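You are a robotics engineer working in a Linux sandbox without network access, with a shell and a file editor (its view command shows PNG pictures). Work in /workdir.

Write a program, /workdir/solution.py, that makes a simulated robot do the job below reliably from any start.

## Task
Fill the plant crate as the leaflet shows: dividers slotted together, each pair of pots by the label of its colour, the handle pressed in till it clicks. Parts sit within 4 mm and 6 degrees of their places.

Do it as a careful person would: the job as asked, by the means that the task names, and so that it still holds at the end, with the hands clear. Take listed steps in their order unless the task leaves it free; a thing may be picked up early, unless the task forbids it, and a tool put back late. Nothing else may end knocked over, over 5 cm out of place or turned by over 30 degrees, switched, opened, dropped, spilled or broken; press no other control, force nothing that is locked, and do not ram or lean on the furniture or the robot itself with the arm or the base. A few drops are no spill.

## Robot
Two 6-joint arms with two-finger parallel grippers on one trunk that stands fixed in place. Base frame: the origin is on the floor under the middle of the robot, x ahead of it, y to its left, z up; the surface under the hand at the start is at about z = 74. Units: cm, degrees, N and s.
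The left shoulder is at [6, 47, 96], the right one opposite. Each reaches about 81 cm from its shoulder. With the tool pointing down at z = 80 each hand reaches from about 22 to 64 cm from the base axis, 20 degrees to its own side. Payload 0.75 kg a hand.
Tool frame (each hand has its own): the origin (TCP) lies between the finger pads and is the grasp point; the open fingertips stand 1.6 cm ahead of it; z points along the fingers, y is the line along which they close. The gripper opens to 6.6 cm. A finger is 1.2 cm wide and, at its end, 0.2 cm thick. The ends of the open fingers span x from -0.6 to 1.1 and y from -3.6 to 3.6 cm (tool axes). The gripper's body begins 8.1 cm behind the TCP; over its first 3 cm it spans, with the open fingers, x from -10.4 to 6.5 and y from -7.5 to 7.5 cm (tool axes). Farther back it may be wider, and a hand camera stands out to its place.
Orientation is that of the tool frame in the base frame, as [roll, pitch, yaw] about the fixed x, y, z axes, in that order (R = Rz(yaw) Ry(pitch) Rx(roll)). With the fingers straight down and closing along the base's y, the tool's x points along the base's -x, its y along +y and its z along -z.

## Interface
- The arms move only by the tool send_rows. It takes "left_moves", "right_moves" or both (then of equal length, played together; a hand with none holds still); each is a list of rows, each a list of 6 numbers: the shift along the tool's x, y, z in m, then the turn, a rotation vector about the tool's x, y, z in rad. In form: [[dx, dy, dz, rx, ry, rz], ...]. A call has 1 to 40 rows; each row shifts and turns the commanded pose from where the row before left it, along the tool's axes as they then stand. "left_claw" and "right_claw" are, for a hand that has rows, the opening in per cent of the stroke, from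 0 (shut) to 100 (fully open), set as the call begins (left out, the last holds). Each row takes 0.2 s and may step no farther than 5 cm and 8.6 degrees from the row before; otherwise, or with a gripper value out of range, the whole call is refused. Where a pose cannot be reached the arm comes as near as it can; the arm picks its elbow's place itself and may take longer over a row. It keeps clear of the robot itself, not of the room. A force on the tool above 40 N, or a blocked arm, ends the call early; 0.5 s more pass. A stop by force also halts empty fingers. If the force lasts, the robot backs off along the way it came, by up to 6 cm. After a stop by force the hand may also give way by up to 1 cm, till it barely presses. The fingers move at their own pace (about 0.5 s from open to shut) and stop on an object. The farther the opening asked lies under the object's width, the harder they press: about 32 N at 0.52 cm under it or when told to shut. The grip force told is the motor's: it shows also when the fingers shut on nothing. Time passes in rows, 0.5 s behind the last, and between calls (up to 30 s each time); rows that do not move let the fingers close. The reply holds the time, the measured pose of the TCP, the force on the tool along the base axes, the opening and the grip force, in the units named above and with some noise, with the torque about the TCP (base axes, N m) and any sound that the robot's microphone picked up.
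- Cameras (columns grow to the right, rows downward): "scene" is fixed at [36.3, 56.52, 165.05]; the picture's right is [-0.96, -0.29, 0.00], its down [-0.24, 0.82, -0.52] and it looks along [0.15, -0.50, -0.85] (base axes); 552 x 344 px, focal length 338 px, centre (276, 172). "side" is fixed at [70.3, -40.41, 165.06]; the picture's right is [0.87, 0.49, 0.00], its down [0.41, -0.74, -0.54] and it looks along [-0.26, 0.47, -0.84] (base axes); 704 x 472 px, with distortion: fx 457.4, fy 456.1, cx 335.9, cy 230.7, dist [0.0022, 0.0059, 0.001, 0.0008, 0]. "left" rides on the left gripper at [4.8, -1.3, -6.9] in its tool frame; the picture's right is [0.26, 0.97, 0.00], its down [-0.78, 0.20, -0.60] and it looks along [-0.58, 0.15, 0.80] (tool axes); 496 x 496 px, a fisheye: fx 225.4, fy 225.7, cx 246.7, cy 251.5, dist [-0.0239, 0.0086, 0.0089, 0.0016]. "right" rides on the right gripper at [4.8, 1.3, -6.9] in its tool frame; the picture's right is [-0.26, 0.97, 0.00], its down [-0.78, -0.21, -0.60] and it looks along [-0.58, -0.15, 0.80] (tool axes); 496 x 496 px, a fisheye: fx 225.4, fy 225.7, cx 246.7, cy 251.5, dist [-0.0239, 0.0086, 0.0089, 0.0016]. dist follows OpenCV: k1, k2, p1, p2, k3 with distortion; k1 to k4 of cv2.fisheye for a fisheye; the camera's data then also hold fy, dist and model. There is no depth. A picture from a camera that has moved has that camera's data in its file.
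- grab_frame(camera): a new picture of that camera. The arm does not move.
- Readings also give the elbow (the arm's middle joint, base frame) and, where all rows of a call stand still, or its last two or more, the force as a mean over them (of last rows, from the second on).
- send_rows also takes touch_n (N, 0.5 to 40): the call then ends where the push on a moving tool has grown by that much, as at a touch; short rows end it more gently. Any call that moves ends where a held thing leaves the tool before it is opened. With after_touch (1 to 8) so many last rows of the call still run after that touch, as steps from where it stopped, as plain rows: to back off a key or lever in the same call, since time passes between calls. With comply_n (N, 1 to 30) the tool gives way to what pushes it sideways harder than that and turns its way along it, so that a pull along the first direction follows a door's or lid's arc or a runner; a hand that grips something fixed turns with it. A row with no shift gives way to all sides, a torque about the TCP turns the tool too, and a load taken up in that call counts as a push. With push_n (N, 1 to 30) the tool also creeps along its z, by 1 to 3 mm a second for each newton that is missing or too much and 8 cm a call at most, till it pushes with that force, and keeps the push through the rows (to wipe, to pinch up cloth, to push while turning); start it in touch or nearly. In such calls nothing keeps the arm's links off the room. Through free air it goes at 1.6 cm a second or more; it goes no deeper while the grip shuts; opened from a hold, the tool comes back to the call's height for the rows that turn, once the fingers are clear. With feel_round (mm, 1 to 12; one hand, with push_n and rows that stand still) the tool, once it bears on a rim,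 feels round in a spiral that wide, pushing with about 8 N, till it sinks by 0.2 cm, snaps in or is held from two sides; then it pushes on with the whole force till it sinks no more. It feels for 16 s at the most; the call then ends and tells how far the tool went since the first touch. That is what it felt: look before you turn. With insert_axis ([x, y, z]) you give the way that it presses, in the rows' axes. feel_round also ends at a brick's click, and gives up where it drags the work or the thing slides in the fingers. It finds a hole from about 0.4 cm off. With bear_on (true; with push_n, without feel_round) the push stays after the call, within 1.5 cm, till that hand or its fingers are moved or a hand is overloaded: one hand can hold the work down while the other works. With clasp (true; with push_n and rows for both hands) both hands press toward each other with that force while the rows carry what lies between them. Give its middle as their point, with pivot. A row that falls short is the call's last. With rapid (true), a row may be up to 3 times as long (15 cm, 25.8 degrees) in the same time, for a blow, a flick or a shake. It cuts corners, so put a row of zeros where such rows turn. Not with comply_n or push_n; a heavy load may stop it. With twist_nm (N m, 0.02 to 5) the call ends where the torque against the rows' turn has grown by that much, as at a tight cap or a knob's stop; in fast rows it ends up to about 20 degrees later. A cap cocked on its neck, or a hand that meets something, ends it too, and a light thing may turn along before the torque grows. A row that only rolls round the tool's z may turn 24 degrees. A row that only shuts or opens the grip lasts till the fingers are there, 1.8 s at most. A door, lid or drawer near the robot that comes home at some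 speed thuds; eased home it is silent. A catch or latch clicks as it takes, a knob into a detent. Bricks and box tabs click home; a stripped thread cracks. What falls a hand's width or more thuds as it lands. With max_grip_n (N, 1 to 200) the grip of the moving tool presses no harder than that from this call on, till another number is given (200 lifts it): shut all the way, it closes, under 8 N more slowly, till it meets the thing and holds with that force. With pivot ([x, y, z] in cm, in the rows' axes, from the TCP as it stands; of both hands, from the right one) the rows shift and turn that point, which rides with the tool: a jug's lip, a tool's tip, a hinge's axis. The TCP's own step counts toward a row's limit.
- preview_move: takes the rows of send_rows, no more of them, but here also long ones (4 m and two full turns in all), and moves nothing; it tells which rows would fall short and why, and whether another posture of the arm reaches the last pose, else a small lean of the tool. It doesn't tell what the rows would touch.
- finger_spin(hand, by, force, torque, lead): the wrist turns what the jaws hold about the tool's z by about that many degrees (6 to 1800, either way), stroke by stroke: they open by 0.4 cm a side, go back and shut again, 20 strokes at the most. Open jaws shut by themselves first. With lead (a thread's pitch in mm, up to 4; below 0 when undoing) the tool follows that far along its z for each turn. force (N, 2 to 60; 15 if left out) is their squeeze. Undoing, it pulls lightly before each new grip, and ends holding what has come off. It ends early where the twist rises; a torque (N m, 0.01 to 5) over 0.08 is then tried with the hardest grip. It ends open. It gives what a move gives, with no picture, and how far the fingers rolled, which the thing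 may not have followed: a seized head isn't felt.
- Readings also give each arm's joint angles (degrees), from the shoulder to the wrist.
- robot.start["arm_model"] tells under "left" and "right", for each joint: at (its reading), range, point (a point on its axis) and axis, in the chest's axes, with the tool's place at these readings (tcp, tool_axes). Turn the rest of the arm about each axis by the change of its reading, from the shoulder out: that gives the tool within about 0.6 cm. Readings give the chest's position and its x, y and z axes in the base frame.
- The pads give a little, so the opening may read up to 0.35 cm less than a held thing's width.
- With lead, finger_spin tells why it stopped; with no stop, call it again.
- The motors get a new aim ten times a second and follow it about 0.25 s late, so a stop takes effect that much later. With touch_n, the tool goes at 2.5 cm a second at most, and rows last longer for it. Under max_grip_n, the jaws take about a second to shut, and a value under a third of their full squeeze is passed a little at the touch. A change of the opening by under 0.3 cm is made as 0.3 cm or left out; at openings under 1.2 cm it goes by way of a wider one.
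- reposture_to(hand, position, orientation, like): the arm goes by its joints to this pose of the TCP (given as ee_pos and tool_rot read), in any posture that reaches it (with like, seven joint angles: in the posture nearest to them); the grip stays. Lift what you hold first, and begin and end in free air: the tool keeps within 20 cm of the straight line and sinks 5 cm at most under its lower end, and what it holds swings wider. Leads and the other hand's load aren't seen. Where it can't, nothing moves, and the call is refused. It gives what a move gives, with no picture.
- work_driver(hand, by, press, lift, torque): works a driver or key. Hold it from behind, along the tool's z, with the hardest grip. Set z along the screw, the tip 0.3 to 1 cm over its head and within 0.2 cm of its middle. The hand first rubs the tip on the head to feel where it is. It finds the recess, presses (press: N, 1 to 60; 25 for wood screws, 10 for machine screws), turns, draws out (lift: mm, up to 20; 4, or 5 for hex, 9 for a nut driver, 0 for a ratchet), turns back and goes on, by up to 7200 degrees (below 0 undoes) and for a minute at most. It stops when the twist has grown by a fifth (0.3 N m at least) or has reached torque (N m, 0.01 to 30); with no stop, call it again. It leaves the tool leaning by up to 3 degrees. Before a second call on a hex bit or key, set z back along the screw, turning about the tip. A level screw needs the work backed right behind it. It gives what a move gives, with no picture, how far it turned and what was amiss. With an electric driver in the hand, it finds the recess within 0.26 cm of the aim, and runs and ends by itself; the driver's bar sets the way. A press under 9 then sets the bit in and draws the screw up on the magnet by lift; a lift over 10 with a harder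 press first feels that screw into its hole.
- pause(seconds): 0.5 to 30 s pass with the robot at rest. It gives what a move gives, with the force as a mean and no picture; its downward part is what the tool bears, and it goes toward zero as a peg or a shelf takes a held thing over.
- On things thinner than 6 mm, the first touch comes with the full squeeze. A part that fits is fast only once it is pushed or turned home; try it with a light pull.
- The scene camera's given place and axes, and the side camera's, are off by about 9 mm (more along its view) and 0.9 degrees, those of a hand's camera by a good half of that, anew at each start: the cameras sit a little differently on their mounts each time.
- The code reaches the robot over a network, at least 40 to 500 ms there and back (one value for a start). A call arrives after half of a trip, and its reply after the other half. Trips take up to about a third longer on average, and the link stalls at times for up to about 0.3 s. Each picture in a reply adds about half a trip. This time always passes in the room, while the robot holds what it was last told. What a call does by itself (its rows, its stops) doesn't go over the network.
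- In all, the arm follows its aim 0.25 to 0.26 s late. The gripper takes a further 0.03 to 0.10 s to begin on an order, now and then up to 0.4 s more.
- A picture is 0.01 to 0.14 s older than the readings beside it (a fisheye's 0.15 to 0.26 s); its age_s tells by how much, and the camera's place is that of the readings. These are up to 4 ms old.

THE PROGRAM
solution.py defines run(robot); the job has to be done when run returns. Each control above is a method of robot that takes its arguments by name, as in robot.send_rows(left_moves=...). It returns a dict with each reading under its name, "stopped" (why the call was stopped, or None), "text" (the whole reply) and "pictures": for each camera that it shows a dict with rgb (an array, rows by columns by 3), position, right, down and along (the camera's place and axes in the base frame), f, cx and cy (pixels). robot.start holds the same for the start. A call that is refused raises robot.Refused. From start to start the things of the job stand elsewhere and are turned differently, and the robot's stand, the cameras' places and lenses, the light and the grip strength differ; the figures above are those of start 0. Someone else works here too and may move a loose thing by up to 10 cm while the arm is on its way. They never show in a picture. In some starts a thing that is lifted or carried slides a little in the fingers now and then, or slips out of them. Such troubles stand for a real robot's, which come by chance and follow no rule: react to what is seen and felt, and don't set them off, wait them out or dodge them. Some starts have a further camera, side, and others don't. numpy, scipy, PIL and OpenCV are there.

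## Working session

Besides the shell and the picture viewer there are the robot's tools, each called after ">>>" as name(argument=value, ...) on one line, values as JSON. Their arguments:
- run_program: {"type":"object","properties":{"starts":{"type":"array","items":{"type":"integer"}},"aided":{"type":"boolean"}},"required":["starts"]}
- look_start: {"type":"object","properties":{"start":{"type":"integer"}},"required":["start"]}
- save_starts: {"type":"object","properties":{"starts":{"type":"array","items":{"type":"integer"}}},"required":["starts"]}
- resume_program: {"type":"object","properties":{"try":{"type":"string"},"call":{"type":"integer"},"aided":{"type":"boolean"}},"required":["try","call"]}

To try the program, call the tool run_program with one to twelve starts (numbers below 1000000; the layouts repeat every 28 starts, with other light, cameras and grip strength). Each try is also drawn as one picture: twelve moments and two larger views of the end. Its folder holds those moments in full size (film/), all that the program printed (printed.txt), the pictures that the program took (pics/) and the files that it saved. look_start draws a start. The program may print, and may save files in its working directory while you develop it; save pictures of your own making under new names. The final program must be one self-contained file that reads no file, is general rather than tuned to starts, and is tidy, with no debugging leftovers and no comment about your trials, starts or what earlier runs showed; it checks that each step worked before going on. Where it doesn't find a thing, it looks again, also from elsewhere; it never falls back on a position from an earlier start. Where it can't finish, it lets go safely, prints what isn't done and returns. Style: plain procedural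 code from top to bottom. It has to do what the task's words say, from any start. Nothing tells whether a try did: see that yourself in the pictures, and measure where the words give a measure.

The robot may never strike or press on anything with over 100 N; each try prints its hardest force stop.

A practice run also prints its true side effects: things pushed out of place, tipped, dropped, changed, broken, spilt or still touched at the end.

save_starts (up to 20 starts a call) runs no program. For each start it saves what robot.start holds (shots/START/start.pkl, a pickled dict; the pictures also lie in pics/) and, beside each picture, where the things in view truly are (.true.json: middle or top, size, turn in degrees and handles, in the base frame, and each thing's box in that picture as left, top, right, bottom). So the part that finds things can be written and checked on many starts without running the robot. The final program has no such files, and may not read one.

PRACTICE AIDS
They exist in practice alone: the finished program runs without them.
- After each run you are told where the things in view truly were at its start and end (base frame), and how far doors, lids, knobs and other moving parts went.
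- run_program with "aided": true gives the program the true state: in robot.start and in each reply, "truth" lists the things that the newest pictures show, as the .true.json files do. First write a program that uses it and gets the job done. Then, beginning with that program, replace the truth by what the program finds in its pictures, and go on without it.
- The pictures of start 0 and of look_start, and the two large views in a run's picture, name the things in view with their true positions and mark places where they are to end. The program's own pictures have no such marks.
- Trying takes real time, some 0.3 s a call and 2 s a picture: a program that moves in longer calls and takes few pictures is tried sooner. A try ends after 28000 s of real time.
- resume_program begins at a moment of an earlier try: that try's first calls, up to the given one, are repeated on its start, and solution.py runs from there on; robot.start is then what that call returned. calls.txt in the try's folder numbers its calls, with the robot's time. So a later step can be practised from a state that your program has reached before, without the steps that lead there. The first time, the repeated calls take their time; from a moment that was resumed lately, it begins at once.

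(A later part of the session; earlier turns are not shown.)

```bash
cd /workdir && cat dev/final.py && cat mk.sh && cat dev/meas.py && wc -l src/*
```

```text
import re,glob,ast,sys
text=open('/workdir/dev/head.txt').read()
for f in sorted(glob.glob('/workdir/src/[a-y]_*.py')):
    body=''.join(l for l in open(f) if not re.match(r'\s*(trace\w*|checkpoint)\(',l)).strip('\n')
    text+=body+'\n\n\n'
text=re.sub(r'\n{4,}','\n\n\n',text).rstrip('\n')+'\n'
out=sys.argv[1] if len(sys.argv)>1 else '/workdir/solution.py'
open(out,'w').write(text)
tree=ast.parse(text)
for i,l in enumerate(text.split('\n'),1):
    if len(l)>120: print('long',i,len(l))
loads={n.id for n in ast.walk(tree) if isinstance(n,ast.Name) and isinstance(n.ctx,ast.Load)}
import builtins
top=set()
for n in tree.body:
    names=[n.name] if isinstance(n,(ast.FunctionDef,ast.ClassDef)) else [a.asname or a.name for a in n.names] if isinstance(n,(ast.Import,ast.ImportFrom)) else [x.id for t in getattr(n,'targets',[]) for x in ast.walk(t) if isinstance(x,ast.Name)]
    for x in names:
        if x in top: print('twice',x)
        top.add(x)
        if x not in loads and x!='run': print('unused top',x)
for n in tree.body:
    if isinstance(n,ast.FunctionDef):
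        st={x.id for x in ast.walk(n) if isinstance(x,ast.Name) and isinstance(x.ctx,ast.Store)}|{x.arg for x in ast.walk(n) if isinstance(x,ast.arg)}|{x.name for x in ast.walk(n) if isinstance(x,ast.ExceptHandler) and x.name}
        ld={x.id for x in ast.walk(n) if isinstance(x,ast.Name) and isinstance(x.ctx,ast.Load)}
        for x in st-ld-{'_'}: print('unused',n.name,x)
        for x in ld-st-top-set(dir(builtins)): print('undefined',n.name,x)
        for x in st&top: print('shadows',n.name,x)
print(len(text.split('\n')),'lines')
#!/bin/sh
# mk.sh experiment.py
cd /workdir; cat src/[a-y]_*.py dev/harness.py "$@" > solution.py; python3 -m py_compile solution.py
import numpy as np,sys
# per start: crate x y yaw | 2 short, long | pots P P G G Y Y | labels P G Y | handle
def check(name,v):
    v=np.array(v.split(),float); c=v[:2]; yaw0=v[2]+90; P=v[3:].reshape(-1,2)
    fixed=np.array([(0,-3.3),(0,3.3),(0,0),(6.97,6.6),(6.97,0),(6.97,-6.6),(0,0)]); F=P[[0,1,2,9,10,11,12]]
    def loc(y,Q):
        a=np.radians(y); return (Q-c)@np.array([[np.cos(a),-np.sin(a)],[np.sin(a),np.cos(a)]])
    yaw=min(np.linspace(yaw0-.5,yaw0+.5,21),key=lambda y:((loc(y,F)-fixed)**2).sum())
    L=loc(yaw,P[3:9]); goal=np.c_[np.sign(L[:,0])*3.3,np.repeat([6.6,0,-6.6],2)]
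    ok=all(L[k,0]*L[k+1,0]<0 for k in (0,2,4))
    print(name,'pots',(10*np.linalg.norm(L-goal,axis=1)).round(1),'others max %.1f'%(10*np.linalg.norm(loc(yaw,F)-fixed,axis=1).max()),ok)
for l in sys.stdin:
    if l.strip(): check(*l.split(':'))
   73 src/a_math.py
   77 src/b_shape.py
  123 src/c_parts.py
  198 src/d_fit.py
  229 src/e_arm.py
   50 src/f_find.py
  236 src/g_look.py
  199 src/h_track.py
  193 src/i_handle.py
  485 src/j_task.py
   92 src/k_run.py
 1955 total
```

```bash
cd /workdir && cat src/j_task.py
```

```text
# ---------------------------------------------------------------- grasps and seats

SOCKET_DEPTH = 2.2
GLINT = (0.06, 0.05)  # how far from their true place the handle's shiny legs appear
CREEP = 0.12  # how far the soft arm carries a pot outward as it sets it down
POT_WIDTH = 4.42
NARROW = 5.8
POT_HOLDS = ((3.9, POT_WIDTH, NARROW), (1.0, 3.8, 5.1))  # by the rim, by the foot: height, width, opening


def short_grasp(lean):
    return fingertips_at((0, 2.0, 0.9), facing(-90, lean))


def long_grasp(lean):
    return fingertips_at((0, 5.2, 1.35), facing(-90, lean))


def label_grasp(lean):
    return fingertips_at((0, lean / 50 - 0.2, 5.6 + lean / 24), facing(-90, lean))


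def wall_grasp(lean):
    return fingertips_at((-6.96, min(5.0, lean / 3), RIM - 1.6), facing(-90, lean))


def handle_grasp(lean):
    """Leans round the bar, and along it only so far that the camera still sees the near foot."""
    more = max(0, lean - 15) / 30
    rotation = turn(y=-min(lean, 30)) @ facing(-90, 6 * more - 4)
    return pose((0, 1 + 1.5 * more, HANDLE_BAR), rotation) @ pose((-0.28, 0, -0.2))


def press_grasp(lean):
    """The fingertips astride the handle's bar."""
    return pose((0, 0, HANDLE_BAR + 0.85), facing(-90, lean)) @ pose((-0.775 if lean > 0 else 0.2, 0, -TIP))


def pot_grasp(lean, height=3.9):
    return pose((0, 0, height), facing(0, lean)) @ pose((-0.2, 0, -0.8))


def short_seat(y):
    return pose((0, y, FLOOR), turn(z=90))


def label_seat(colour):
    return pose((6.97, ROWS[colour], FLOOR))


def turned_to(hand, T, yaw=0.0):
    """An upright pot's pose, turned so that its x points away from the hand's shoulder, or by yaw beside that."""
    away = T[:2, 3] - hand.points[SHOULDER, :2]
    return pose(T[:3, 3], turn(z=np.degrees(np.arctan2(away[1], away[0])) + yaw - heading(T)) @ T[:3, :3])


# ---------------------------------------------------------------- pots


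def pot_stays(job, name):
    level = pose((0, 0, 2.2), job.poses[name][:3, :3].T @ job.poses["board"][:3, :3])
    return stays(job, name, (0.6, 0.6, 0.02), (0.05, 0.05, 0.1 if abs(job.poses[name][2, 2]) > 0.9 else 8), level)


def room_for(job, name, T, gap):
    """How much room the open gripper has on its way to the pose T at a pot."""
    return clearance(job, np.vstack([carry(backed(T, back), gripper_points(gap)) for back in (0, 1, 2.5, 4.5)]), [name])


def hand_for(job, name):
    """The hand that handles a pot: the right one, unless it is a long way off and the left one is nearer."""
    left, right = (np.linalg.norm(job.poses[name][:3, 3] - hand.points[SHOULDER]) for hand in job.hands)
    return job.hands[not (right > 71.5 and left < right)]


def seek_pot(job, hand, name):
    """Finds a pot afresh, beginning over the place where it was last."""
    last = turned_to(hand, pose((*job.poses[name][:2, 3], BOARD_TOP)))
    forget(job, name)
    travel(job, hand, [reachable(hand, last @ backed(pot_grasp(15), 13), REACH)], gap=STROKE)
    look(job, [hand])
    gather_pots(job)


def pot_lean(hand, places):
    """The lean that leaves the arm some spare reach with a pot, as far as the gripper stays over the other pots."""
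    least, ample = (best_lean(hand, pot_grasp, places, 10, spare) for spare in (0, 1.8))
    return max(least, min(ample, 34))


def pick_pot(job, hand, name, place):
    """Takes an upright pot by its rim, with a lean that also reaches that place, from a side that leaves room."""
    gap, options = NARROW if from_crate(job.poses["crate"], job.poses[name][:3, 3]) < 1 else STROKE, []
    for yaw in range(-105, 106, 15):
        T = turned_to(hand, job.poses[name], yaw)
        lean = pot_lean(hand, [T, place])
        cramped = max(0, 0.7 - room_for(job, name, T @ pot_grasp(lean), gap))
        options.append((abs(yaw) / 3 + abs(lean - 10) + 60 * (cramped + overreach(hand, T @ pot_grasp(lean))), T, lean))
    _, job.poses[name], lean = min(options, key=lambda option: option[0])
    job.seats.pop(name, None)
    take(job, hand, name, pot_grasp(lean), pot_stays, gap, POT_WIDTH, SOFT_GRIP, 8.5)


def righting_grasps(job, hand, name, slants, height, gap):
    """The roomiest grasps within reach on a fallen pot, those that suit standing it up first."""
    options = []
    for slant, roll, flip in product(slants, (0, -12, 12, -24, 24), (0, 1)):
        grasp = pose(rotation=turn(z=roll + 180 * flip)) @ pot_grasp(-slant if flip else slant, height)
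        T = job.poses[name] @ grasp
        if attainable(hand, T) and attainable(hand, backed(T, 4.5)):
            room = min(1.2, room_for(job, name, T, gap))
            options.append((abs(slant - 47) + abs(roll) + 10 * flip, room, grasp))
    enough = max([0.3] + [room for _, room, _ in options]) - 0.3
    return [grasp for _, room, grasp in sorted(options, key=lambda option: option[0]) if room > enough]


def way_to_right(job, hand, name, height, gap):
    """A grasp on a fallen pot and a free place for it: upright, or failing that on its side with the plant
    toward the shoulder; None if there is none. A pot on its head is tilted so far that it topples onto its side."""
    shoulder, on_head = hand.points[SHOULDER], job.poses[name][2, 2] < -0.9
    spots = free_spots(job, hand, name, shoulder + 66 * unit(job.poses[name][:3, 3] - shoulder))
    goals = [[pose(rotation=turn(z=yaw)) for yaw in (0, -30, 30, -60, 60, -90, 90, -120, 120)],
             [lying(180 + yaw) for yaw in (0, -25, 25, -50, 50)]]
    if on_head:
        goals = [[pose((0, 0, 2.6), turn(y=115, z=yaw)) @ pose((0, 0, -3.9)) for yaw in (180, 90, -90, 0)]]
    for spin in (0, 90, -90, 180) if on_head else (0,):
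        if on_head:
            job.poses[name] = turned_to(hand, job.poses[name], spin)
        grasps = righting_grasps(job, hand, name, range(159, 181, 7) if on_head else range(40, 126, 7), height, gap)
        for stances in goals:
            for grasp, spot, stance in product(grasps[:12], spots[::1 + len(spots) // 6], stances):
                place = turned_to(hand, pose(spot, job.poses["board"][:3, :3])) @ stance
                T = place @ grasp
                if attainable(hand, T) and attainable(hand, raised(T, 7)) and room_for(job, name, T, gap) > 1.2:
                    return grasp, place
    return None


def make_room(job, hand, name):
    """Takes away the standing pot that is nearest to a fallen one."""
    middle = job.poses[name] @ pose((0, 0, 3))
    distance, other = min([(np.inf, None)] + [(apart(middle, job.poses[other]), other) for other in job.pots
                                              if upright(job, other) and other not in job.seats])
    if distance > 10:
        hand.lost = name
        raise Trouble("a pot lies where the hand can't stand it up")
    park_pot(job, other)


def stand_pots_up(job):
    """Sees to it that all six pots are known and upright."""
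    for _ in range(8):
        if len(job.pots) < 6:
            gather_pots(job)
        name = next((name for name in job.pots if not upright(job, name)), None)
        if name is None:
            return
        hand = hand_for(job, name)
        for height, width, gap in POT_HOLDS:
            way = way_to_right(job, hand, name, height, gap)
            if way:
                grasp, place = way
                take(job, hand, name, grasp, pot_stays, gap, width, SOFT_GRIP, 8.5)
                set_down(job, hand, place, gap)
                seek_pot(job, hand, name)
                break
        else:
            make_room(job, hand, name)
    raise Trouble("a pot doesn't stay upright")


def standing_place(job, hand, name, near, goal=None):
    """The best free place for a pot."""
    spots = free_spots(job, hand, name, near, goal)
    if not spots:
        raise Trouble("there is no room for a pot beside the crate")
    return turned_to(hand, pose(spots[0], job.poses["board"][:3, :3]))


def park_pot(job, name, goal=None):
    """Takes a pot out of a wrong cell, or out of the crate's way to its goal."""
    hand, near = hand_for(job, name), job.poses[name][:3, 3]
    if not free_spots(job, hand, name, near, goal):
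        hand = job.hands[1]
    place = standing_place(job, hand, name, near, goal)
    pick_pot(job, hand, name, place)
    set_down(job, hand, place, STROKE)
    if look(job, [hand], [pot_stays(job, name)])[name] < 0.4:
        hand.lost = name
        raise Trouble("a pot didn't stay where it was set down")


def pot_for(job, index):
    """The pot for a cell: each goes by its colour, and one that is in a cell keeps it."""
    names = list(job.pots)
    merit = [[job.pots[name][list(ROWS).index(colour)] / (job.pots[name].sum() + 5)
              + 0.3 * (apart(job.poses["crate"] @ cell, job.poses[name]) < 2)
              for name in names] for colour, cell in CELLS]
    return names[linear_sum_assignment(merit, maximize=True)[1][index]]


def pot_error(job, name, cell):
    return np.linalg.norm(off_seat(job, name, cell, np.zeros(3))[:2]) if name in job.seats else np.inf


def plant_pot(job, index):
    cell = CELLS[index][1]
    stand_pots_up(job)
    name = pot_for(job, index)
    if pot_error(job, name, cell) < 0.26:
        return
    for other in job.pots:
        if other != name and pot_error(job, other, cell) < 3:
            park_pot(job, other)
    hand = job.hands[1] if name in job.seats else hand_for(job, name)
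    seat = inverse(job.poses["crate"]) @ turned_to(hand, job.poses["crate"] @ cell)
    pick_pot(job, hand, name, job.poses["crate"] @ raised(seat, 3))
    travel(job, hand, [holding_at(job, hand, seat, (0, 0, 3.6))], 7.5)
    look(job, [hand])
    for _ in range(3):
        move(hand, [holding_at(job, hand, seat, (0, 0, 0.4))], 0.2, 0.8)
        look(job, [hand])
        off = feet_of(job, hand, seat, np.zeros(3))
        trace("   pot over", off * 10)
        if np.linalg.norm(off[:2]) < 0.18:
            break
    if np.linalg.norm(off) > 1.2:
        raise Trouble("a pot doesn't go into its cell")
    stroke(hand, [holding_at(job, hand, seat, (-CREEP, 0, -0.15))], 0.3, True)
    leave_in(job, hand, NARROW, [hand], (0.3, 0.3, 0.05), 0.3)
    trace(name, "seated", step_between(seat, job.seats[name]) * MM)
    if pot_error(job, name, cell) > 0.26:
        raise Trouble("a pot stands off the middle of its cell")


def check_pots(job):
    """Looks at all six pots in the crate, and sets right those that have been pushed."""
    right = job.hands[1]
    stand_pots_up(job)
    make_way(job, right)
    travel(job, right, [turned_to(right, job.poses["crate"]) @ pose((-4, 0, 14), facing(0, 10))], gap=STROKE)
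    look(job, [right], [seated(job, name, (0.15, 0.15, 0.03), 0.2) for name in job.pots if name in job.seats])
    trace("pots", [round(10 * pot_error(job, pot_for(job, k), cell), 1) for k, (_, cell) in enumerate(CELLS)])
    for index, (_, cell) in enumerate(CELLS):
        if pot_error(job, pot_for(job, index), cell) > 0.3:
            plant_pot(job, index)


# ---------------------------------------------------------------- the crate


def from_way(job, goal, points):
    """How far these points are from the area that the crate sweeps on its way to the goal."""
    step = step_between(job.poses["crate"], goal)
    way = [nudge(job.poses["crate"], step * part) for part in np.linspace(0, 1, 12)]
    return np.min([from_crate(crate, points) for crate in way], axis=0)


def awkwardness(job, crate):
    """How much the hands must lean to fill the crate at this pose; up to 1 is fine."""
    left, right = job.hands
    need = max(stretch(left, crate @ short_seat(-3.3) @ short_grasp(26)),
               stretch(left, crate @ label_seat("yellow") @ label_grasp(34)),
               stretch(right, turned_to(right, crate @ CELLS[0][1]) @ pot_grasp(30)))
    return max(0.6, 1 + (need - REACH) / 9)


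def work_place(job):
    """Pose of the crate on the board at which the arms reach all that goes into it without much lean."""
    board, best = job.poses["board"], (np.inf, None)
    rack = carry(board, [(x, RACK_Y - 10.5, 0) for x in (-12, -11, -10, 5)])
    pots = np.array([job.poses[name][:3, 3] for name in job.pots])
    toil = np.array([0.4 if hand_for(job, name) is job.hands[0] else 0.04 for name in job.pots])
    for x in np.arange(-9.5, 2, 0.5):
        for y in np.arange(-10, 7, 0.5):
            for yaw in (0, 4, 8, 12):
                crate = board @ pose((x, y, 0), turn(z=yaw))
                way = np.linalg.norm(crate[:2, 3] - job.poses["crate"][:2, 3])
                cost = awkwardness(job, crate) + 0.005 * way + 0.002 * yaw + 0.03 * max(0, -8 - x + yaw / 6)
                if cost < best[0] and from_crate(crate, rack).min() > 1.0:
                    cost += toil[from_way(job, crate, pots) < 4].sum()
                    best = min(best, (cost, crate), key=lambda option: option[0])
    return best[1]


def shift_crate(job):
    """Draws the crate by its near wall to where both arms reach it well."""
    left, right = job.hands
    stand_pots_up(job)
    goal = work_place(job)
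    for name in list(job.pots):
        if from_way(job, goal, job.poses[name][:3, 3]) < 4:
            park_pot(job, name, goal)
    make_way(job, left, goal)
    grasp = wall_grasp(best_lean(left, wall_grasp, [job.poses["crate"], goal]))
    travel(job, left, [raised(job.poses["crate"] @ grasp, 4.5)], gap=3.6)
    expected = job.poses["crate"]
    look(job, [left, right])
    if np.abs(step_between(expected, job.poses["crate"])).max() > 1:
        raise Trouble("the crate has been moved")
    notice_moves(job, (goal + expected)[:3, 3] / 2, 22)
    move(left, [raised(job.poses["crate"] @ grasp, 2.5), job.poses["crate"] @ grasp], 0.35, 1.0)
    set_gap(left, 0, max_grip_n=HARD_GRIP)
    trace("   gap", left.gap)
    if abs(left.gap - 1.05) < 0.25:
        grip = inverse(true_pose(left)) @ job.poses["crate"]
        stroke(left, [raised(true_pose(left), 0.3), raised(goal, 0.3) @ inverse(grip), goal @ inverse(grip)],
               [0.3, 1.2, 0.3], True)
        now = inverse(job.poses["board"]) @ true_pose(left) @ grip
        job.poses["crate"] = job.poses["board"] @ pose((*now[:2, 3], 0), turn(z=heading(now)))
    let_go(job, left, 3.6)
    look(job, [left, right])
    trace("crate at", step_between(goal, job.poses["crate"]) * DEG, awkwardness(job, goal), awkwardness(job, job.poses["crate"]))
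    if awkwardness(job, job.poses["crate"]) > max(0.9, awkwardness(job, goal) + 0.15):
        raise Trouble("the crate didn't come within reach")


# ---------------------------------------------------------------- dividers, labels and handle


def fetch(job, name, mouth, grasp_at, lean, width, gap, tip=0.0, spare=0.0):
    """Takes a part from where it stands and brings it over its opening in the crate."""
    left, right = job.hands
    if left.holds != name:
        tip = pose(rotation=turn(y=tip))
        places = [raised(job.poses[name] @ tip, 3), job.poses["crate"] @ raised(mouth, 0.6)]
        grasp = grasp_at(best_lean(left, grasp_at, places, lean, spare))
        take(job, left, name, grasp, racked, gap, width, HARD_GRIP, tip=tip)
        pull_up(left, 3.4)
    travel(job, left, [holding_at(job, left, mouth, (0, 0, 2.0))])
    look(job, [left, right])
    checkpoint(job)


def in_line(off):
    return (np.abs(off[:, :2]) < (0.3, 0.4)).all()


def entered(job, mouth, feet):
    """Tells whether the held part's feet are in their openings."""
    look(job, job.hands)
    off = feet_of(job, job.hands[0], mouth, feet)
    trace("   entered", off.ravel() * 10)
    return off[:, 2].max() < -0.4 and in_line(off)


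def draw_out(job, mouth, feet):
    """Lifts the held part till its feet are clear of their openings."""
    left = job.hands[0]
    pull_up(left, 1.2 - feet_of(job, left, mouth, feet)[:, 2].min())


def tip_in(job, mouth, feet, edge, sway, effort):
    """Tilts the held plate, sets its low edge down short of the opening, slides it across and to and fro
    so that it drops in, and stands it up."""
    left, side = job.hands[0], np.sign(edge)
    pivot, tilt = np.array([edge, 0, 0]), turn(y=15 * side)
    move(left, [holding_at(job, left, mouth, (-0.25 * side, 0, 0.6), tilt=tilt, pivot=pivot)], 0.25, 1.0)
    look(job, job.hands)
    trace("   hover", feet_of(job, left, mouth, feet + pivot).ravel() * 10)
    way = [(-0.22, 0, 0.3, 0, 0), (-0.22, 0, 0, 0, 0.8), (0.05, 0, 0, 2.2, 1.2), (0.05, sway, -0.1, 1.5, 1.6),
           (0.05, -sway, -0.1, 1.2, 1.8)]
    stops = [holding_at(job, left, mouth, (x * side, y, z), (across * side * effort, 0, -down * effort), tilt, pivot)
             for x, y, z, across, down in way]
    stops.append(holding_at(job, left, mouth, (0, 0, -0.6), (0.5 * side, 0, -2)))
    stroke(left, stops, [0.3, 0.25, 0.2, 0.25, 0.25, 0.4], True)
    return entered(job, mouth, feet)


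def lower_plate(job, seat, feet):
    """Lowers the held plate, wiggling it where it catches. Tells whether it reached its seat."""
    left, wiggle = job.hands[0], []
    for attempt in range(4):
        way = wiggle + [(0, 0, 0)]
        stroke(left, [holding_at(job, left, seat, offset, (0, 0, -1.5 - attempt)) for offset in way], 0.3, True)
        look(job, job.hands)
        off = feet_of(job, left, seat, feet)
        trace("   lowered", off.ravel() * 10)
        if not in_line(off) or off[:, 2].min() < -0.45:
            break
        if off[:, 2].max() < 0.42 and off[:, 2].mean() < (0.32 if attempt else 0.2):
            return True
        size, depth = 0.2 + 0.05 * attempt, off[:, 2].mean() - 0.2
        wiggle = [(x * size, y * size, depth) for x, y in ((0, 1), (0, -1), (1, 0), (-1, 0), (1, 1), (-1, -1))]
    return False


def fit_plate(job, name, seat, feet, edge, sway):
    """Brings the held divider or label into its seat and leaves it there."""
    mouth = raised(seat, RIM - FLOOR)
    for attempt in range(5):
        if tip_in(job, mouth, feet, edge, sway, 1 + 0.2 * attempt) and lower_plate(job, seat, feet):
            break
        draw_out(job, mouth, feet)
    else:
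        raise Trouble(f"the {name} doesn't go in")
    leave_in(job, job.hands[0], 2.0, job.hands, (0.07, 0.07, 0.2), 1.0)
    trace(name, "seated", step_between(seat, job.seats[name]) * MM)
    if off_seat(job, name, seat, feet)[:, 2].mean() > 0.33:
        raise Trouble(f"the {name} stands too high")


def fit_divider(job, name, seat, grasp_at, half, edge, tip=0.0):
    fetch(job, name, raised(seat, RIM - FLOOR), grasp_at, 10, 0.33, 2.4, tip)
    fit_plate(job, name, seat, np.array([(0, half, 0), (0, -half, 0)]), edge, 0.3)


def fit_label(job, colour):
    name, seat = job.labels[colour], label_seat(colour)
    fetch(job, name, raised(seat, RIM - FLOOR), label_grasp, 16, 0.22, 2.4)
    fit_plate(job, name, seat, np.zeros((1, 3)), -0.145, 0.0)


def fit_handle(job):
    """Stands the handle in its sockets."""
    left = job.hands[0]
    mouth, feet = pose((0, 0, SOCKET_TOP)), np.array([(0, HANDLE_LEG, 0), (0, -HANDLE_LEG, 0)])
    fetch(job, "handle", mouth, handle_grasp, 15, 1.72, 4.5, spare=3.5)
    for _ in range(6):
        for _ in range(3):
            move(left, [holding_at(job, left, mouth, (*GLINT, 0.6))], 0.15, 0.5)
            look(job, job.hands)
            off = feet_of(job, left, mouth, feet)
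            trace("   hover", off.ravel() * 10)
            if np.abs(off[:, :2] - GLINT).max() < 0.17:
                break
            if off[:, 2].min() < 0.15:
                draw_out(job, mouth, feet)
        stroke(left, [holding_at(job, left, mouth, (*GLINT, -1.0))], 0.25, True)
        if entered(job, mouth, feet):
            break
        draw_out(job, mouth, feet)
    else:
        raise Trouble("the handle doesn't go into its sockets")
    left.heard = ""
    stroke(left, [holding_at(job, left, mouth, (0, 0, -SOCKET_DEPTH), (0, 0, -2))], 0.4, True)
    look(job, job.hands)
    leave_in(job, left, 4.5, job.hands, 0.15, 1.0)
    trace("handle seated", step_between(raised(mouth, -SOCKET_DEPTH), job.seats["handle"]) * MM)
    if off_seat(job, "handle", mouth, feet)[:, 2].max() > -1:
        raise Trouble("the handle doesn't stand in both sockets")


def press_handle(job):
    """Presses on the handle's bar, harder and harder, till it clicks."""
    left = job.hands[0]
    if "snap" in left.heard:
        return
    grasp = press_grasp(best_lean(left, press_grasp, [raised(job.poses["handle"], 2)], 5))
    move(left, [raised(job.poses["handle"] @ grasp, 2)], 0.5, 1.5, gap=1.1)
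    look(job, job.hands, [seated(job, "handle", 0.1, 0.7)])
    move(left, [raised(job.poses["handle"] @ grasp, 0.4)], 0.2, 0.6)
    stroke(left, [raised(job.poses["handle"] @ grasp, -0.3)], 0.3, True)
    top, start = command_for(left, left.read, left.joints), left.read
    for force in range(12, 45, 6):
        reply = send(left, [pushing(left, top, (0, 0, -force + less)) for less in (4, 2, 0, 0)])
        trace("   press", force, step_between(start, left.read) * MM, reply["left_contact_force"], left.gap)
        if "snap" in left.heard or reply["short"] or left.read[2, 3] < start[2, 3] - 2:
            break
    send(left, [pushing(left, top, (0, 0, -force / 2)), top])
    left.aim = start
    stroke(left, [raised(true_pose(left), 4)], 1.5)
    look(job, job.hands, [seated(job, "handle", 0.15, 1.0)])
    trace("handle pressed", step_between(pose((0, 0, SOCKET_TOP - SOCKET_DEPTH)), job.seats["handle"]) * MM, left.heard)
    if "snap" not in left.heard:
        raise Trouble("the handle hasn't clicked")


def label_colours(job):
    """Which label has which colour; two have to be seen clearly."""
    head = np.array([(0, y, z) for y in np.linspace(-1.6, 1.6, 7) for z in (6.8, 7.4, 8.0)])
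    names, votes, left = [name for name in job.things if name.startswith("label")], 0, job.hands[0]
    for along, yaw in ((27, 0), (33, -20), (24, 20), (30, 0)):
        votes = votes + np.array([tint_of(job, job.views, carry(job.poses[name], head),
                                          ({key: job.things[key] for key in job.things if key != name}, job.poses))[:3]
                                  for name in names])
        trace("label votes", votes.round().tolist())
        rows, colours = linear_sum_assignment(votes, maximize=True)
        if np.median(votes[rows, colours]) > 8:
            return {list(ROWS)[colour]: name for name, colour in zip(names, colours)}
        travel(job, left, [lookout(job, left, along, yaw) @ pose((6, 0, 0))])
        look(job, [left], [racked(job, name) for name in names])
    raise Trouble("the labels' colours can't be told")
```

```bash
cd /workdir && cat dev/head.txt src/k_run.py src/g_look.py
```

```text
"""Fills the plant crate: dividers, pots, labels and handle.

The arms are soft and their readings are off by several degrees, so every fine move is steered by the hand cameras:
models of the board, the crate and the parts are fitted to the edges in their pictures. The left hand fits the
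dividers, labels and handle, the right hand the pots. Each step is checked, and done again where it has failed.
"""

# ---------------------------------------------------------------- the job


def take_stock(job):
    survey(job)
    look(job, job.hands, [racked(job, name) for name in rack_parts()])
    job.labels = label_colours(job)


def put_aside(job, hand):
    """Sets the held pot down on the nearest free spot."""
    name = hand.holds
    set_down(job, hand, standing_place(job, hand, name, true_pose(hand)[:3, 3]), STROKE)
    hand.lost = name


def seek_part(job, hand, name):
    """Looks for a divider, a label or the handle from farther off, and from several sides."""
    for yaw in (0, -40, -80):
        over = pose(job.poses[name][:3, 3], turn(z=yaw)) @ pose((-8, 0, 19), facing(0, 20))
        travel(job, hand, [reachable(hand, over, REACH)], gap=STROKE)
        if look(job, [hand], [stays(job, name, (0.6, 0.6, 0.2), 3)])[name] > 0.5:
            return
    raise Trouble(f"the {name} is not to be found")


def recover(job):
    """After a step has failed: frees a hand of its pot, and finds again what a hand has lost."""
    for hand in job.hands:
        if hand.holds in job.pots:
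            put_aside(job, hand)
        name, hand.lost = hand.lost, None
        if name:
            (seek_pot if name in job.pots else seek_part)(job, hand, name)


def persist(job, step, *details):
    """Does a step, and does it again where it fails."""
    for tries_left in range(6, -1, -1):
        try:
            recover(job)
            return step(job, *details)
        except (Trouble, job.robot.Refused) as trouble:
            trace("TROUBLE", job.robot.n, trouble)
            checkpoint(job)
            if not tries_left:
                raise
            print(f"Trying again: {trouble}.")


def withdraw(job, hand):
    """Lowers what a hand still holds onto the crate or the board, lets go, and lifts the hand clear."""
    if hand.holds:
        corners = carry(true_pose(hand) @ hand.grip, job.things[hand.holds]["corners"])
        floor = job.poses["board"][2, 3] + RIM * (from_crate(job.poses["crate"], corners).min() == 0)
        hand.holds = None
        stroke(hand, [raised(true_pose(hand), min(0, floor - corners[:, 2].min()))], 0.5, True, touch_n=10)
        let_go(job, hand, STROKE)
    stroke(hand, [aloft(job, hand, raised(true_pose(hand), 3), 16)], blocked=True)


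def job_steps():
    """The steps of the job in their order: what each is called, its function, and what that is given."""
    steps = [("finding the kit", take_stock), ("finding the pots", gather_pots),
             ("bringing the crate within reach", shift_crate),
             ("first short divider", fit_divider, "first short divider", short_seat(-3.3), short_grasp, 6.7, 0.2),
             ("second short divider", fit_divider, "second short divider", short_seat(3.3), short_grasp, 6.7, 0.2),
             ("long divider", fit_divider, "long divider", pose((0, 0, FLOOR)), long_grasp, 10, -0.2, -5)]
    steps += [(f"{colour} pot", plant_pot, index) for index, (colour, _) in enumerate(CELLS)]
    steps += [("centring the pots", check_pots)]
    steps += [(f"{colour} label", fit_label, colour) for colour in reversed(ROWS)]
    return steps + [("handle", fit_handle), ("pressing the handle home", press_handle)]


def run(robot):
    job = SimpleNamespace(robot=robot, hands=[make_hand(robot, name) for name in ("left", "right")],
                          things={}, poses={}, seats={}, pots={}, blues={}, views=[])
    steps = job_steps()
    for done, (_, *step) in enumerate(steps):
        try:
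            persist(job, *step)
        except (Trouble, robot.Refused) as trouble:
            print(f"Stopped: {trouble}. Not done: {', '.join(what for what, *_ in steps[done:])}.")
            break
    else:
        print("The crate is filled and its handle has clicked home.")
    for hand in job.hands:
        try:
            withdraw(job, hand)
        except (Trouble, robot.Refused) as trouble:
            print(f"The {hand.name} hand may not be clear: {trouble}.")
# ---------------------------------------------------------------- keeping track of things
# job.things holds the shapes and job.poses the poses of all that is known; a hand's pose is its camera's.
# job.seats holds the pose in the crate of each part that is already in it, job.pots the votes for each pot's colour,
# job.blues the board's colour as each camera sees it, and job.views the last pictures.


def shoot(job, hand):
    picture = job.robot.grab_frame(camera=hand.name)["pictures"][hand.name]
    hand.read = camera_pose(picture) @ inverse(hand.given_mount)
    return picture


def place_riders(job):
    """Brings the poses of what rides on a hand or in the crate up to date."""
    for hand in job.hands:
        job.poses[hand.name] = true_pose(hand) @ hand.mount
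        job.things[hand.name] = gripper_shape(hand.gap, inverse(hand.mount))
        if hand.holds:
            job.poses[hand.holds] = true_pose(hand) @ hand.grip
    for name, seat in job.seats.items():
        job.poses[name] = job.poses["crate"] @ seat


def stays(job, name, shift, angle, at=(0, 0, 0)):
    """Belief that a thing is about where it is thought to be."""
    return tie("board", name, inverse(job.poses["board"]) @ job.poses[name], shift, angle, at)


def standing(job, name, shift, angle):
    return stays(job, name, (shift, shift, 0.01), (0.03, 0.03, angle))


def camera_stays(job, hand, shift, angle):
    return stays(job, hand.name, shift, angle, inverse(hand.mount)[:3, 3])


def counts(tally, name):
    return np.sum([(0, 0)] + [count for (_, thing), count in tally.items() if thing == name], axis=0)


def share(tally, name):
    """Which share of a thing's edges in view was met; less where only a few were in view."""
    met, seen = counts(tally, name)
    return met / max(seen, 20)


def calibrate_camera(hand, shots):
    """Finds how the camera sits on the hand from the fingers' edges in these (picture, opening)."""
    things = {k: finger_edges(gap) for k, (_, gap) in enumerate(shots)}
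    views = [(picture, "camera", [k]) for k, (picture, _) in enumerate(shots)]
    ties = [tie(0, "camera", hand.given_mount, 0.7, 0.35)]
    best = -1
    for reach in (20, 40, 60, 90):
        poses = {**dict.fromkeys(things, np.eye(4)), "camera": hand.given_mount}
        for width in (reach, reach // 2, 10):
            search(views, things, poses, ["camera"], ties, width)
        met, seen = np.sum(list(refine(views, things, poses, ["camera"], ties).values()), axis=0)
        if met / seen > best:
            best, hand.mount = met / seen, poses["camera"]
        if best > 0.85:
            break
    return best


def lookout(job, hand, along, yaw=0.0):
    """Tool pose from which a hand's camera overlooks the board's whole depth."""
    return reachable(hand, job.poses["board"] @ pose((-8, along, 21), facing(yaw, 20)), REACH - 1)


def aimed_at(views, names):
    return [(picture, camera, names) for picture, camera, _ in views]


def locate_camera(job, hand, view, shift, angle):
    """Wide search for a camera's pose among known things, from further starting poses while few edges are met."""
    things, poses, camera = job.things, job.poses, hand.name
    belief, first = camera_stays(job, hand, shift, angle), poses[camera]
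    random, best = np.random.default_rng(0), (0, first)
    for attempt in range(15):
        poses[camera] = nudge(first, random.normal(size=6) * belief[3] * 0.7 * (attempt > 0))
        for reach, part in ((60, 0.8), (25, 0.35), (10, 0.12)):
            search([view], things, poses, [camera], [camera_stays(job, hand, part * shift, part * angle)], reach)
        tally = refine([view], things, poses, [camera], [belief], (6, 4, 3, 2))
        met, seen = np.sum([(0, 0), *tally.values()], axis=0)
        best = max(best, (met / max(seen, 100), poses[camera]), key=lambda fit: fit[0])
        if best[0] > 0.62:
            break
    trace("locate", camera, attempt, round(best[0], 2))
    poses[camera] = best[1]
    return best[0]


def settle_base(job):
    """Sets the board, with all that is known on it, where both arms' readings agree best with their pictures."""
    poses = job.poses
    ties = [tie("base", "board", poses["board"], (3, 3, 0.2), (0.2, 0.2, 4))]
    ties += [tie("base", hand.name, hand.read @ hand.mount, 0.4, 2.5, inverse(hand.mount)[:3, 3]) for hand in job.hands]
    poses["base"] = np.eye(4)
    for _ in range(3):
        apply_step(poses, ["base"], np.linalg.solve(*tie_equations(ties, poses, ["base"])))
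    back = inverse(poses.pop("base"))
    for name in poses:
        poses[name] = back @ poses[name]
    for hand in job.hands:
        learn_bias(hand, poses[hand.name] @ inverse(hand.mount))


def find_crate(job, views):
    """Looks for the crate all over the board."""
    board = job.poses["board"]
    grid = level_grid(16, 43) + (0, 0, RIM / 2)
    tops = [top_view(picture, inverse(board) @ job.poses[camera], grid) for picture, camera, _ in views]
    tops = [(-blueness(colour), seen & (colour.max(-1) > 80)) for colour, seen in tops]
    job.poses["crate"] = board @ pose((0, 0, -RIM / 2)) @ find_rectangle(tops, grid, 7.5, 10.8, 2.5, range(-40, 41, 5))
    job.things["crate"] = crate_shape()
    views = aimed_at(views, ["crate"])
    for reach, shift, angle in ((30, 1.5, 5), (10, 0.4, 1.5)):
        search(views, job.things, job.poses, ["crate"], [standing(job, "crate", shift, angle)], reach)
    return share(refine(views, job.things, job.poses, ["crate"], [standing(job, "crate", 1, 3)], (6, 4, 3, 2)), "crate")


def balanced(job, picture, camera, points):
    """Colours at these points, rid of the picture's cast by way of the board's blue, and where they are in view."""
    colour, seen = top_view(picture, job.poses[camera], carry(job.poses["board"], level_grid(16, 43)[::4, ::4]))
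    if seen.sum() > 30:
        job.blues[camera] = np.median(colour[seen & (blueness(colour) >= np.median(blueness(colour)[seen]))], axis=0)
    colour, seen = top_view(picture, job.poses[camera], points)
    return colour * BOARD_BLUE / job.blues.get(camera, BOARD_BLUE), seen


def covered(eye, points, things, poses):
    """Which of these points have one of the things in front of them or right behind."""
    beyond = points + 8 * unit(points - eye)
    return hidden(eye, beyond.reshape(-1, 3), things, poses, -0.5).reshape(points.shape[:-1])


def lying(yaw):
    """Pose of a pot on its side on a level surface, its middle over the origin, its plant toward yaw."""
    return pose((0, 0, 2.03), turn(y=79.5, z=yaw)) @ pose((0, 0, -2.2))


def fit_pot(job, views, start, reach, shift):
    name = "pot"
    things, poses = {**job.things, name: pot_shape()}, {**job.poses, name: start}
    views = aimed_at(views, [name])
    level = pose(rotation=start[:3, :3].T @ poses["board"][:3, :3])
    on_end = abs(start[2, 2]) > 0.9
    for width, spread in ((reach, shift), (6, 0.3)):
        belief = [tie("board", name, inverse(poses["board"]) @ poses[name], (spread, spread, 0.03),
                      (0.1, 0.1, 0.1 if on_end else 12 * spread), pose((0, 0, 2.2)) @ level)]
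        search(views, things, poses, [name], belief, width)
    return share(refine(views, things, poses, [name], belief, (3, 2)), name), poses[name]


def from_crate(crate, points):
    """How far these points are from the crate's walls and sockets, seen from above."""
    local = np.abs(carry(inverse(crate), points))[..., :2]
    return np.min([np.linalg.norm(np.maximum(local - half, 0), axis=-1) for half in ((7.5, 10.8), (1.4, 13))], axis=0)


def against_board(job, eye, points):
    """Which of these points have the bare board behind them."""
    board, rays = job.poses["board"], points - eye
    behind = eye + rays * ((board[:3, 3] - eye) @ board[:3, 2] / np.minimum(rays @ board[:3, 2], -0.1))[..., None]
    inside = (np.abs(carry(inverse(board), behind)[..., :2]) < (15, 42)).all(-1)
    return inside & (from_crate(job.poses["crate"], behind) > 0.5)


def tints(job, picture, camera, points):
    """How far these points show a purple, green or yellow plant, or clay: each from 0 to 1; and where they are
    in view. Clay that the light has bleached is told only against the board."""
    colour, seen = balanced(job, picture, camera, points)
    red, green, blue = np.moveaxis((colour + 5) / (colour + 5).sum(-1, keepdims=True), -1, 0)
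    bleached = (colour[..., 0] > 1.1 * BOARD_BLUE[0]) & against_board(job, job.poses[camera][:3, 3], points)
    lead = [np.minimum(red, blue - 0.02) - green, green - np.maximum(red, blue) - 0.02,
            np.minimum(green - blue - 0.1, np.minimum(green - red + 0.12, red - green + 0.01)),
            np.where(bleached, red - blue + 0.03, np.minimum(red - green - 0.1, green - blue))]
    return np.clip(np.stack(lead, -1) / 0.03, 0, 1), seen


def tint_of(job, views, points, blind):
    """Votes for each of the four tints at these points, which the blind things may hide."""
    votes = np.zeros(4)
    for picture, camera, _ in views:
        tint, seen = tints(job, picture, camera, points)
        seen[seen] = ~hidden(job.poses[camera][:3, 3], points[seen], *blind)
        votes += tint[seen].sum(0)
    return votes


def pot_tints(job, views, T):
    """For a pot at T: the votes for its plant's colour, and how much of its body looks like clay."""
    plant = np.vstack([level_grid(1.5, 1.5) * 0.8 + (0, 0, z) for z in (5, 5.8)])
    body = np.vstack([level_grid(1, 1) + (0, 0, z) for z in (0.8, 1.6, 2.4)])
    blind = {**job.things, "pot": shape([], pot_shape()["solids"][:1])}, {**job.poses, "pot": T}
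    return (tint_of(job, views, carry(T, plant), blind)[:3],
            tint_of(job, views, carry(T, body), (job.things, job.poses))[3] / body[..., 0].size)


def find_pots(job, views, count, near=(0, 0, 0), within=np.inf):
    """Up to so many pots that aren't known yet: their poses, and the votes for their plants' colours."""
    board = job.poses["board"]
    spots = level_grid(30, 72)[::2, ::2]
    grid = carry(board, spots + (0, 0, 3.3))
    eyes, signs, sights = [job.poses[camera][:3, 3] for _, camera, _ in views], [], []
    for eye, (picture, camera, _) in zip(eyes, views):
        tint, seen = tints(job, picture, camera, grid)
        sights.append(seen & ~covered(eye, grid, job.things, job.poses))
        signs.append(tint.max(-1) * sights[-1] * (np.linalg.norm((grid - near)[..., :2], axis=-1) < within))
    found = []
    for _ in range(count + 8):
        merit = cv2.GaussianBlur(np.sum(signs, 0) / np.maximum(np.sum(sights, 0), 1), (0, 0), 1.4)
        at = np.unravel_index(np.argmax(merit), merit.shape)
        if len(found) == count or merit[at] < 0.15:
            break
        place = spots[at]
        floors = [z for z, possible in ((0, (np.abs(place[:2]) < (18, 45)).all()),
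                                        (-BOARD_THICKNESS, (np.abs(place[:2]) > (15, 42)).any())) if possible]
        fits = [fit_pot(job, views, board @ pose(place + (0, 0, z)), 24, 1.3) for z in floors]
        if max(met for met, _ in fits) < 0.65:
            fallen = [lying(yaw) for yaw in range(0, 360, 45)] + [pose((0, 0, POT_HEIGHT), turn(x=180))]
            fits += [fit_pot(job, views, board @ pose(place + (0, 0, z)) @ T, 20, 1.0) for z in floors for T in fallen]
        met, T = max(fits, key=lambda fit: fit[0])
        middle, others = carry(T, (0, 0, 2.2)), [other for other, _ in found] + [job.poses[name] for name in job.pots]
        votes, clay = pot_tints(job, views, T)
        trace("  pot?", place[:2], round(merit[at], 2), round(met, 2), carry(inverse(board), middle), round(clay, 2), round(T[2, 2], 2))
        is_pot = met > 0.56 and (votes.max() > 10 if T[2, 2] > 0.9 else clay > max(0.05, 0.85 - met))
        is_pot = is_pot and all(np.linalg.norm(carry(other, (0, 0, 2.2)) - middle) > 3.5 for other in others)
        if is_pot:
            found.append((T, votes))
        for eye, sign in zip(eyes, signs):
            sign[np.linalg.norm(spots - place, axis=-1) < 2] = 0
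            sign[is_pot & covered(eye, grid, {"pot": pot_shape()}, {"pot": T})] = 0
    return found
```

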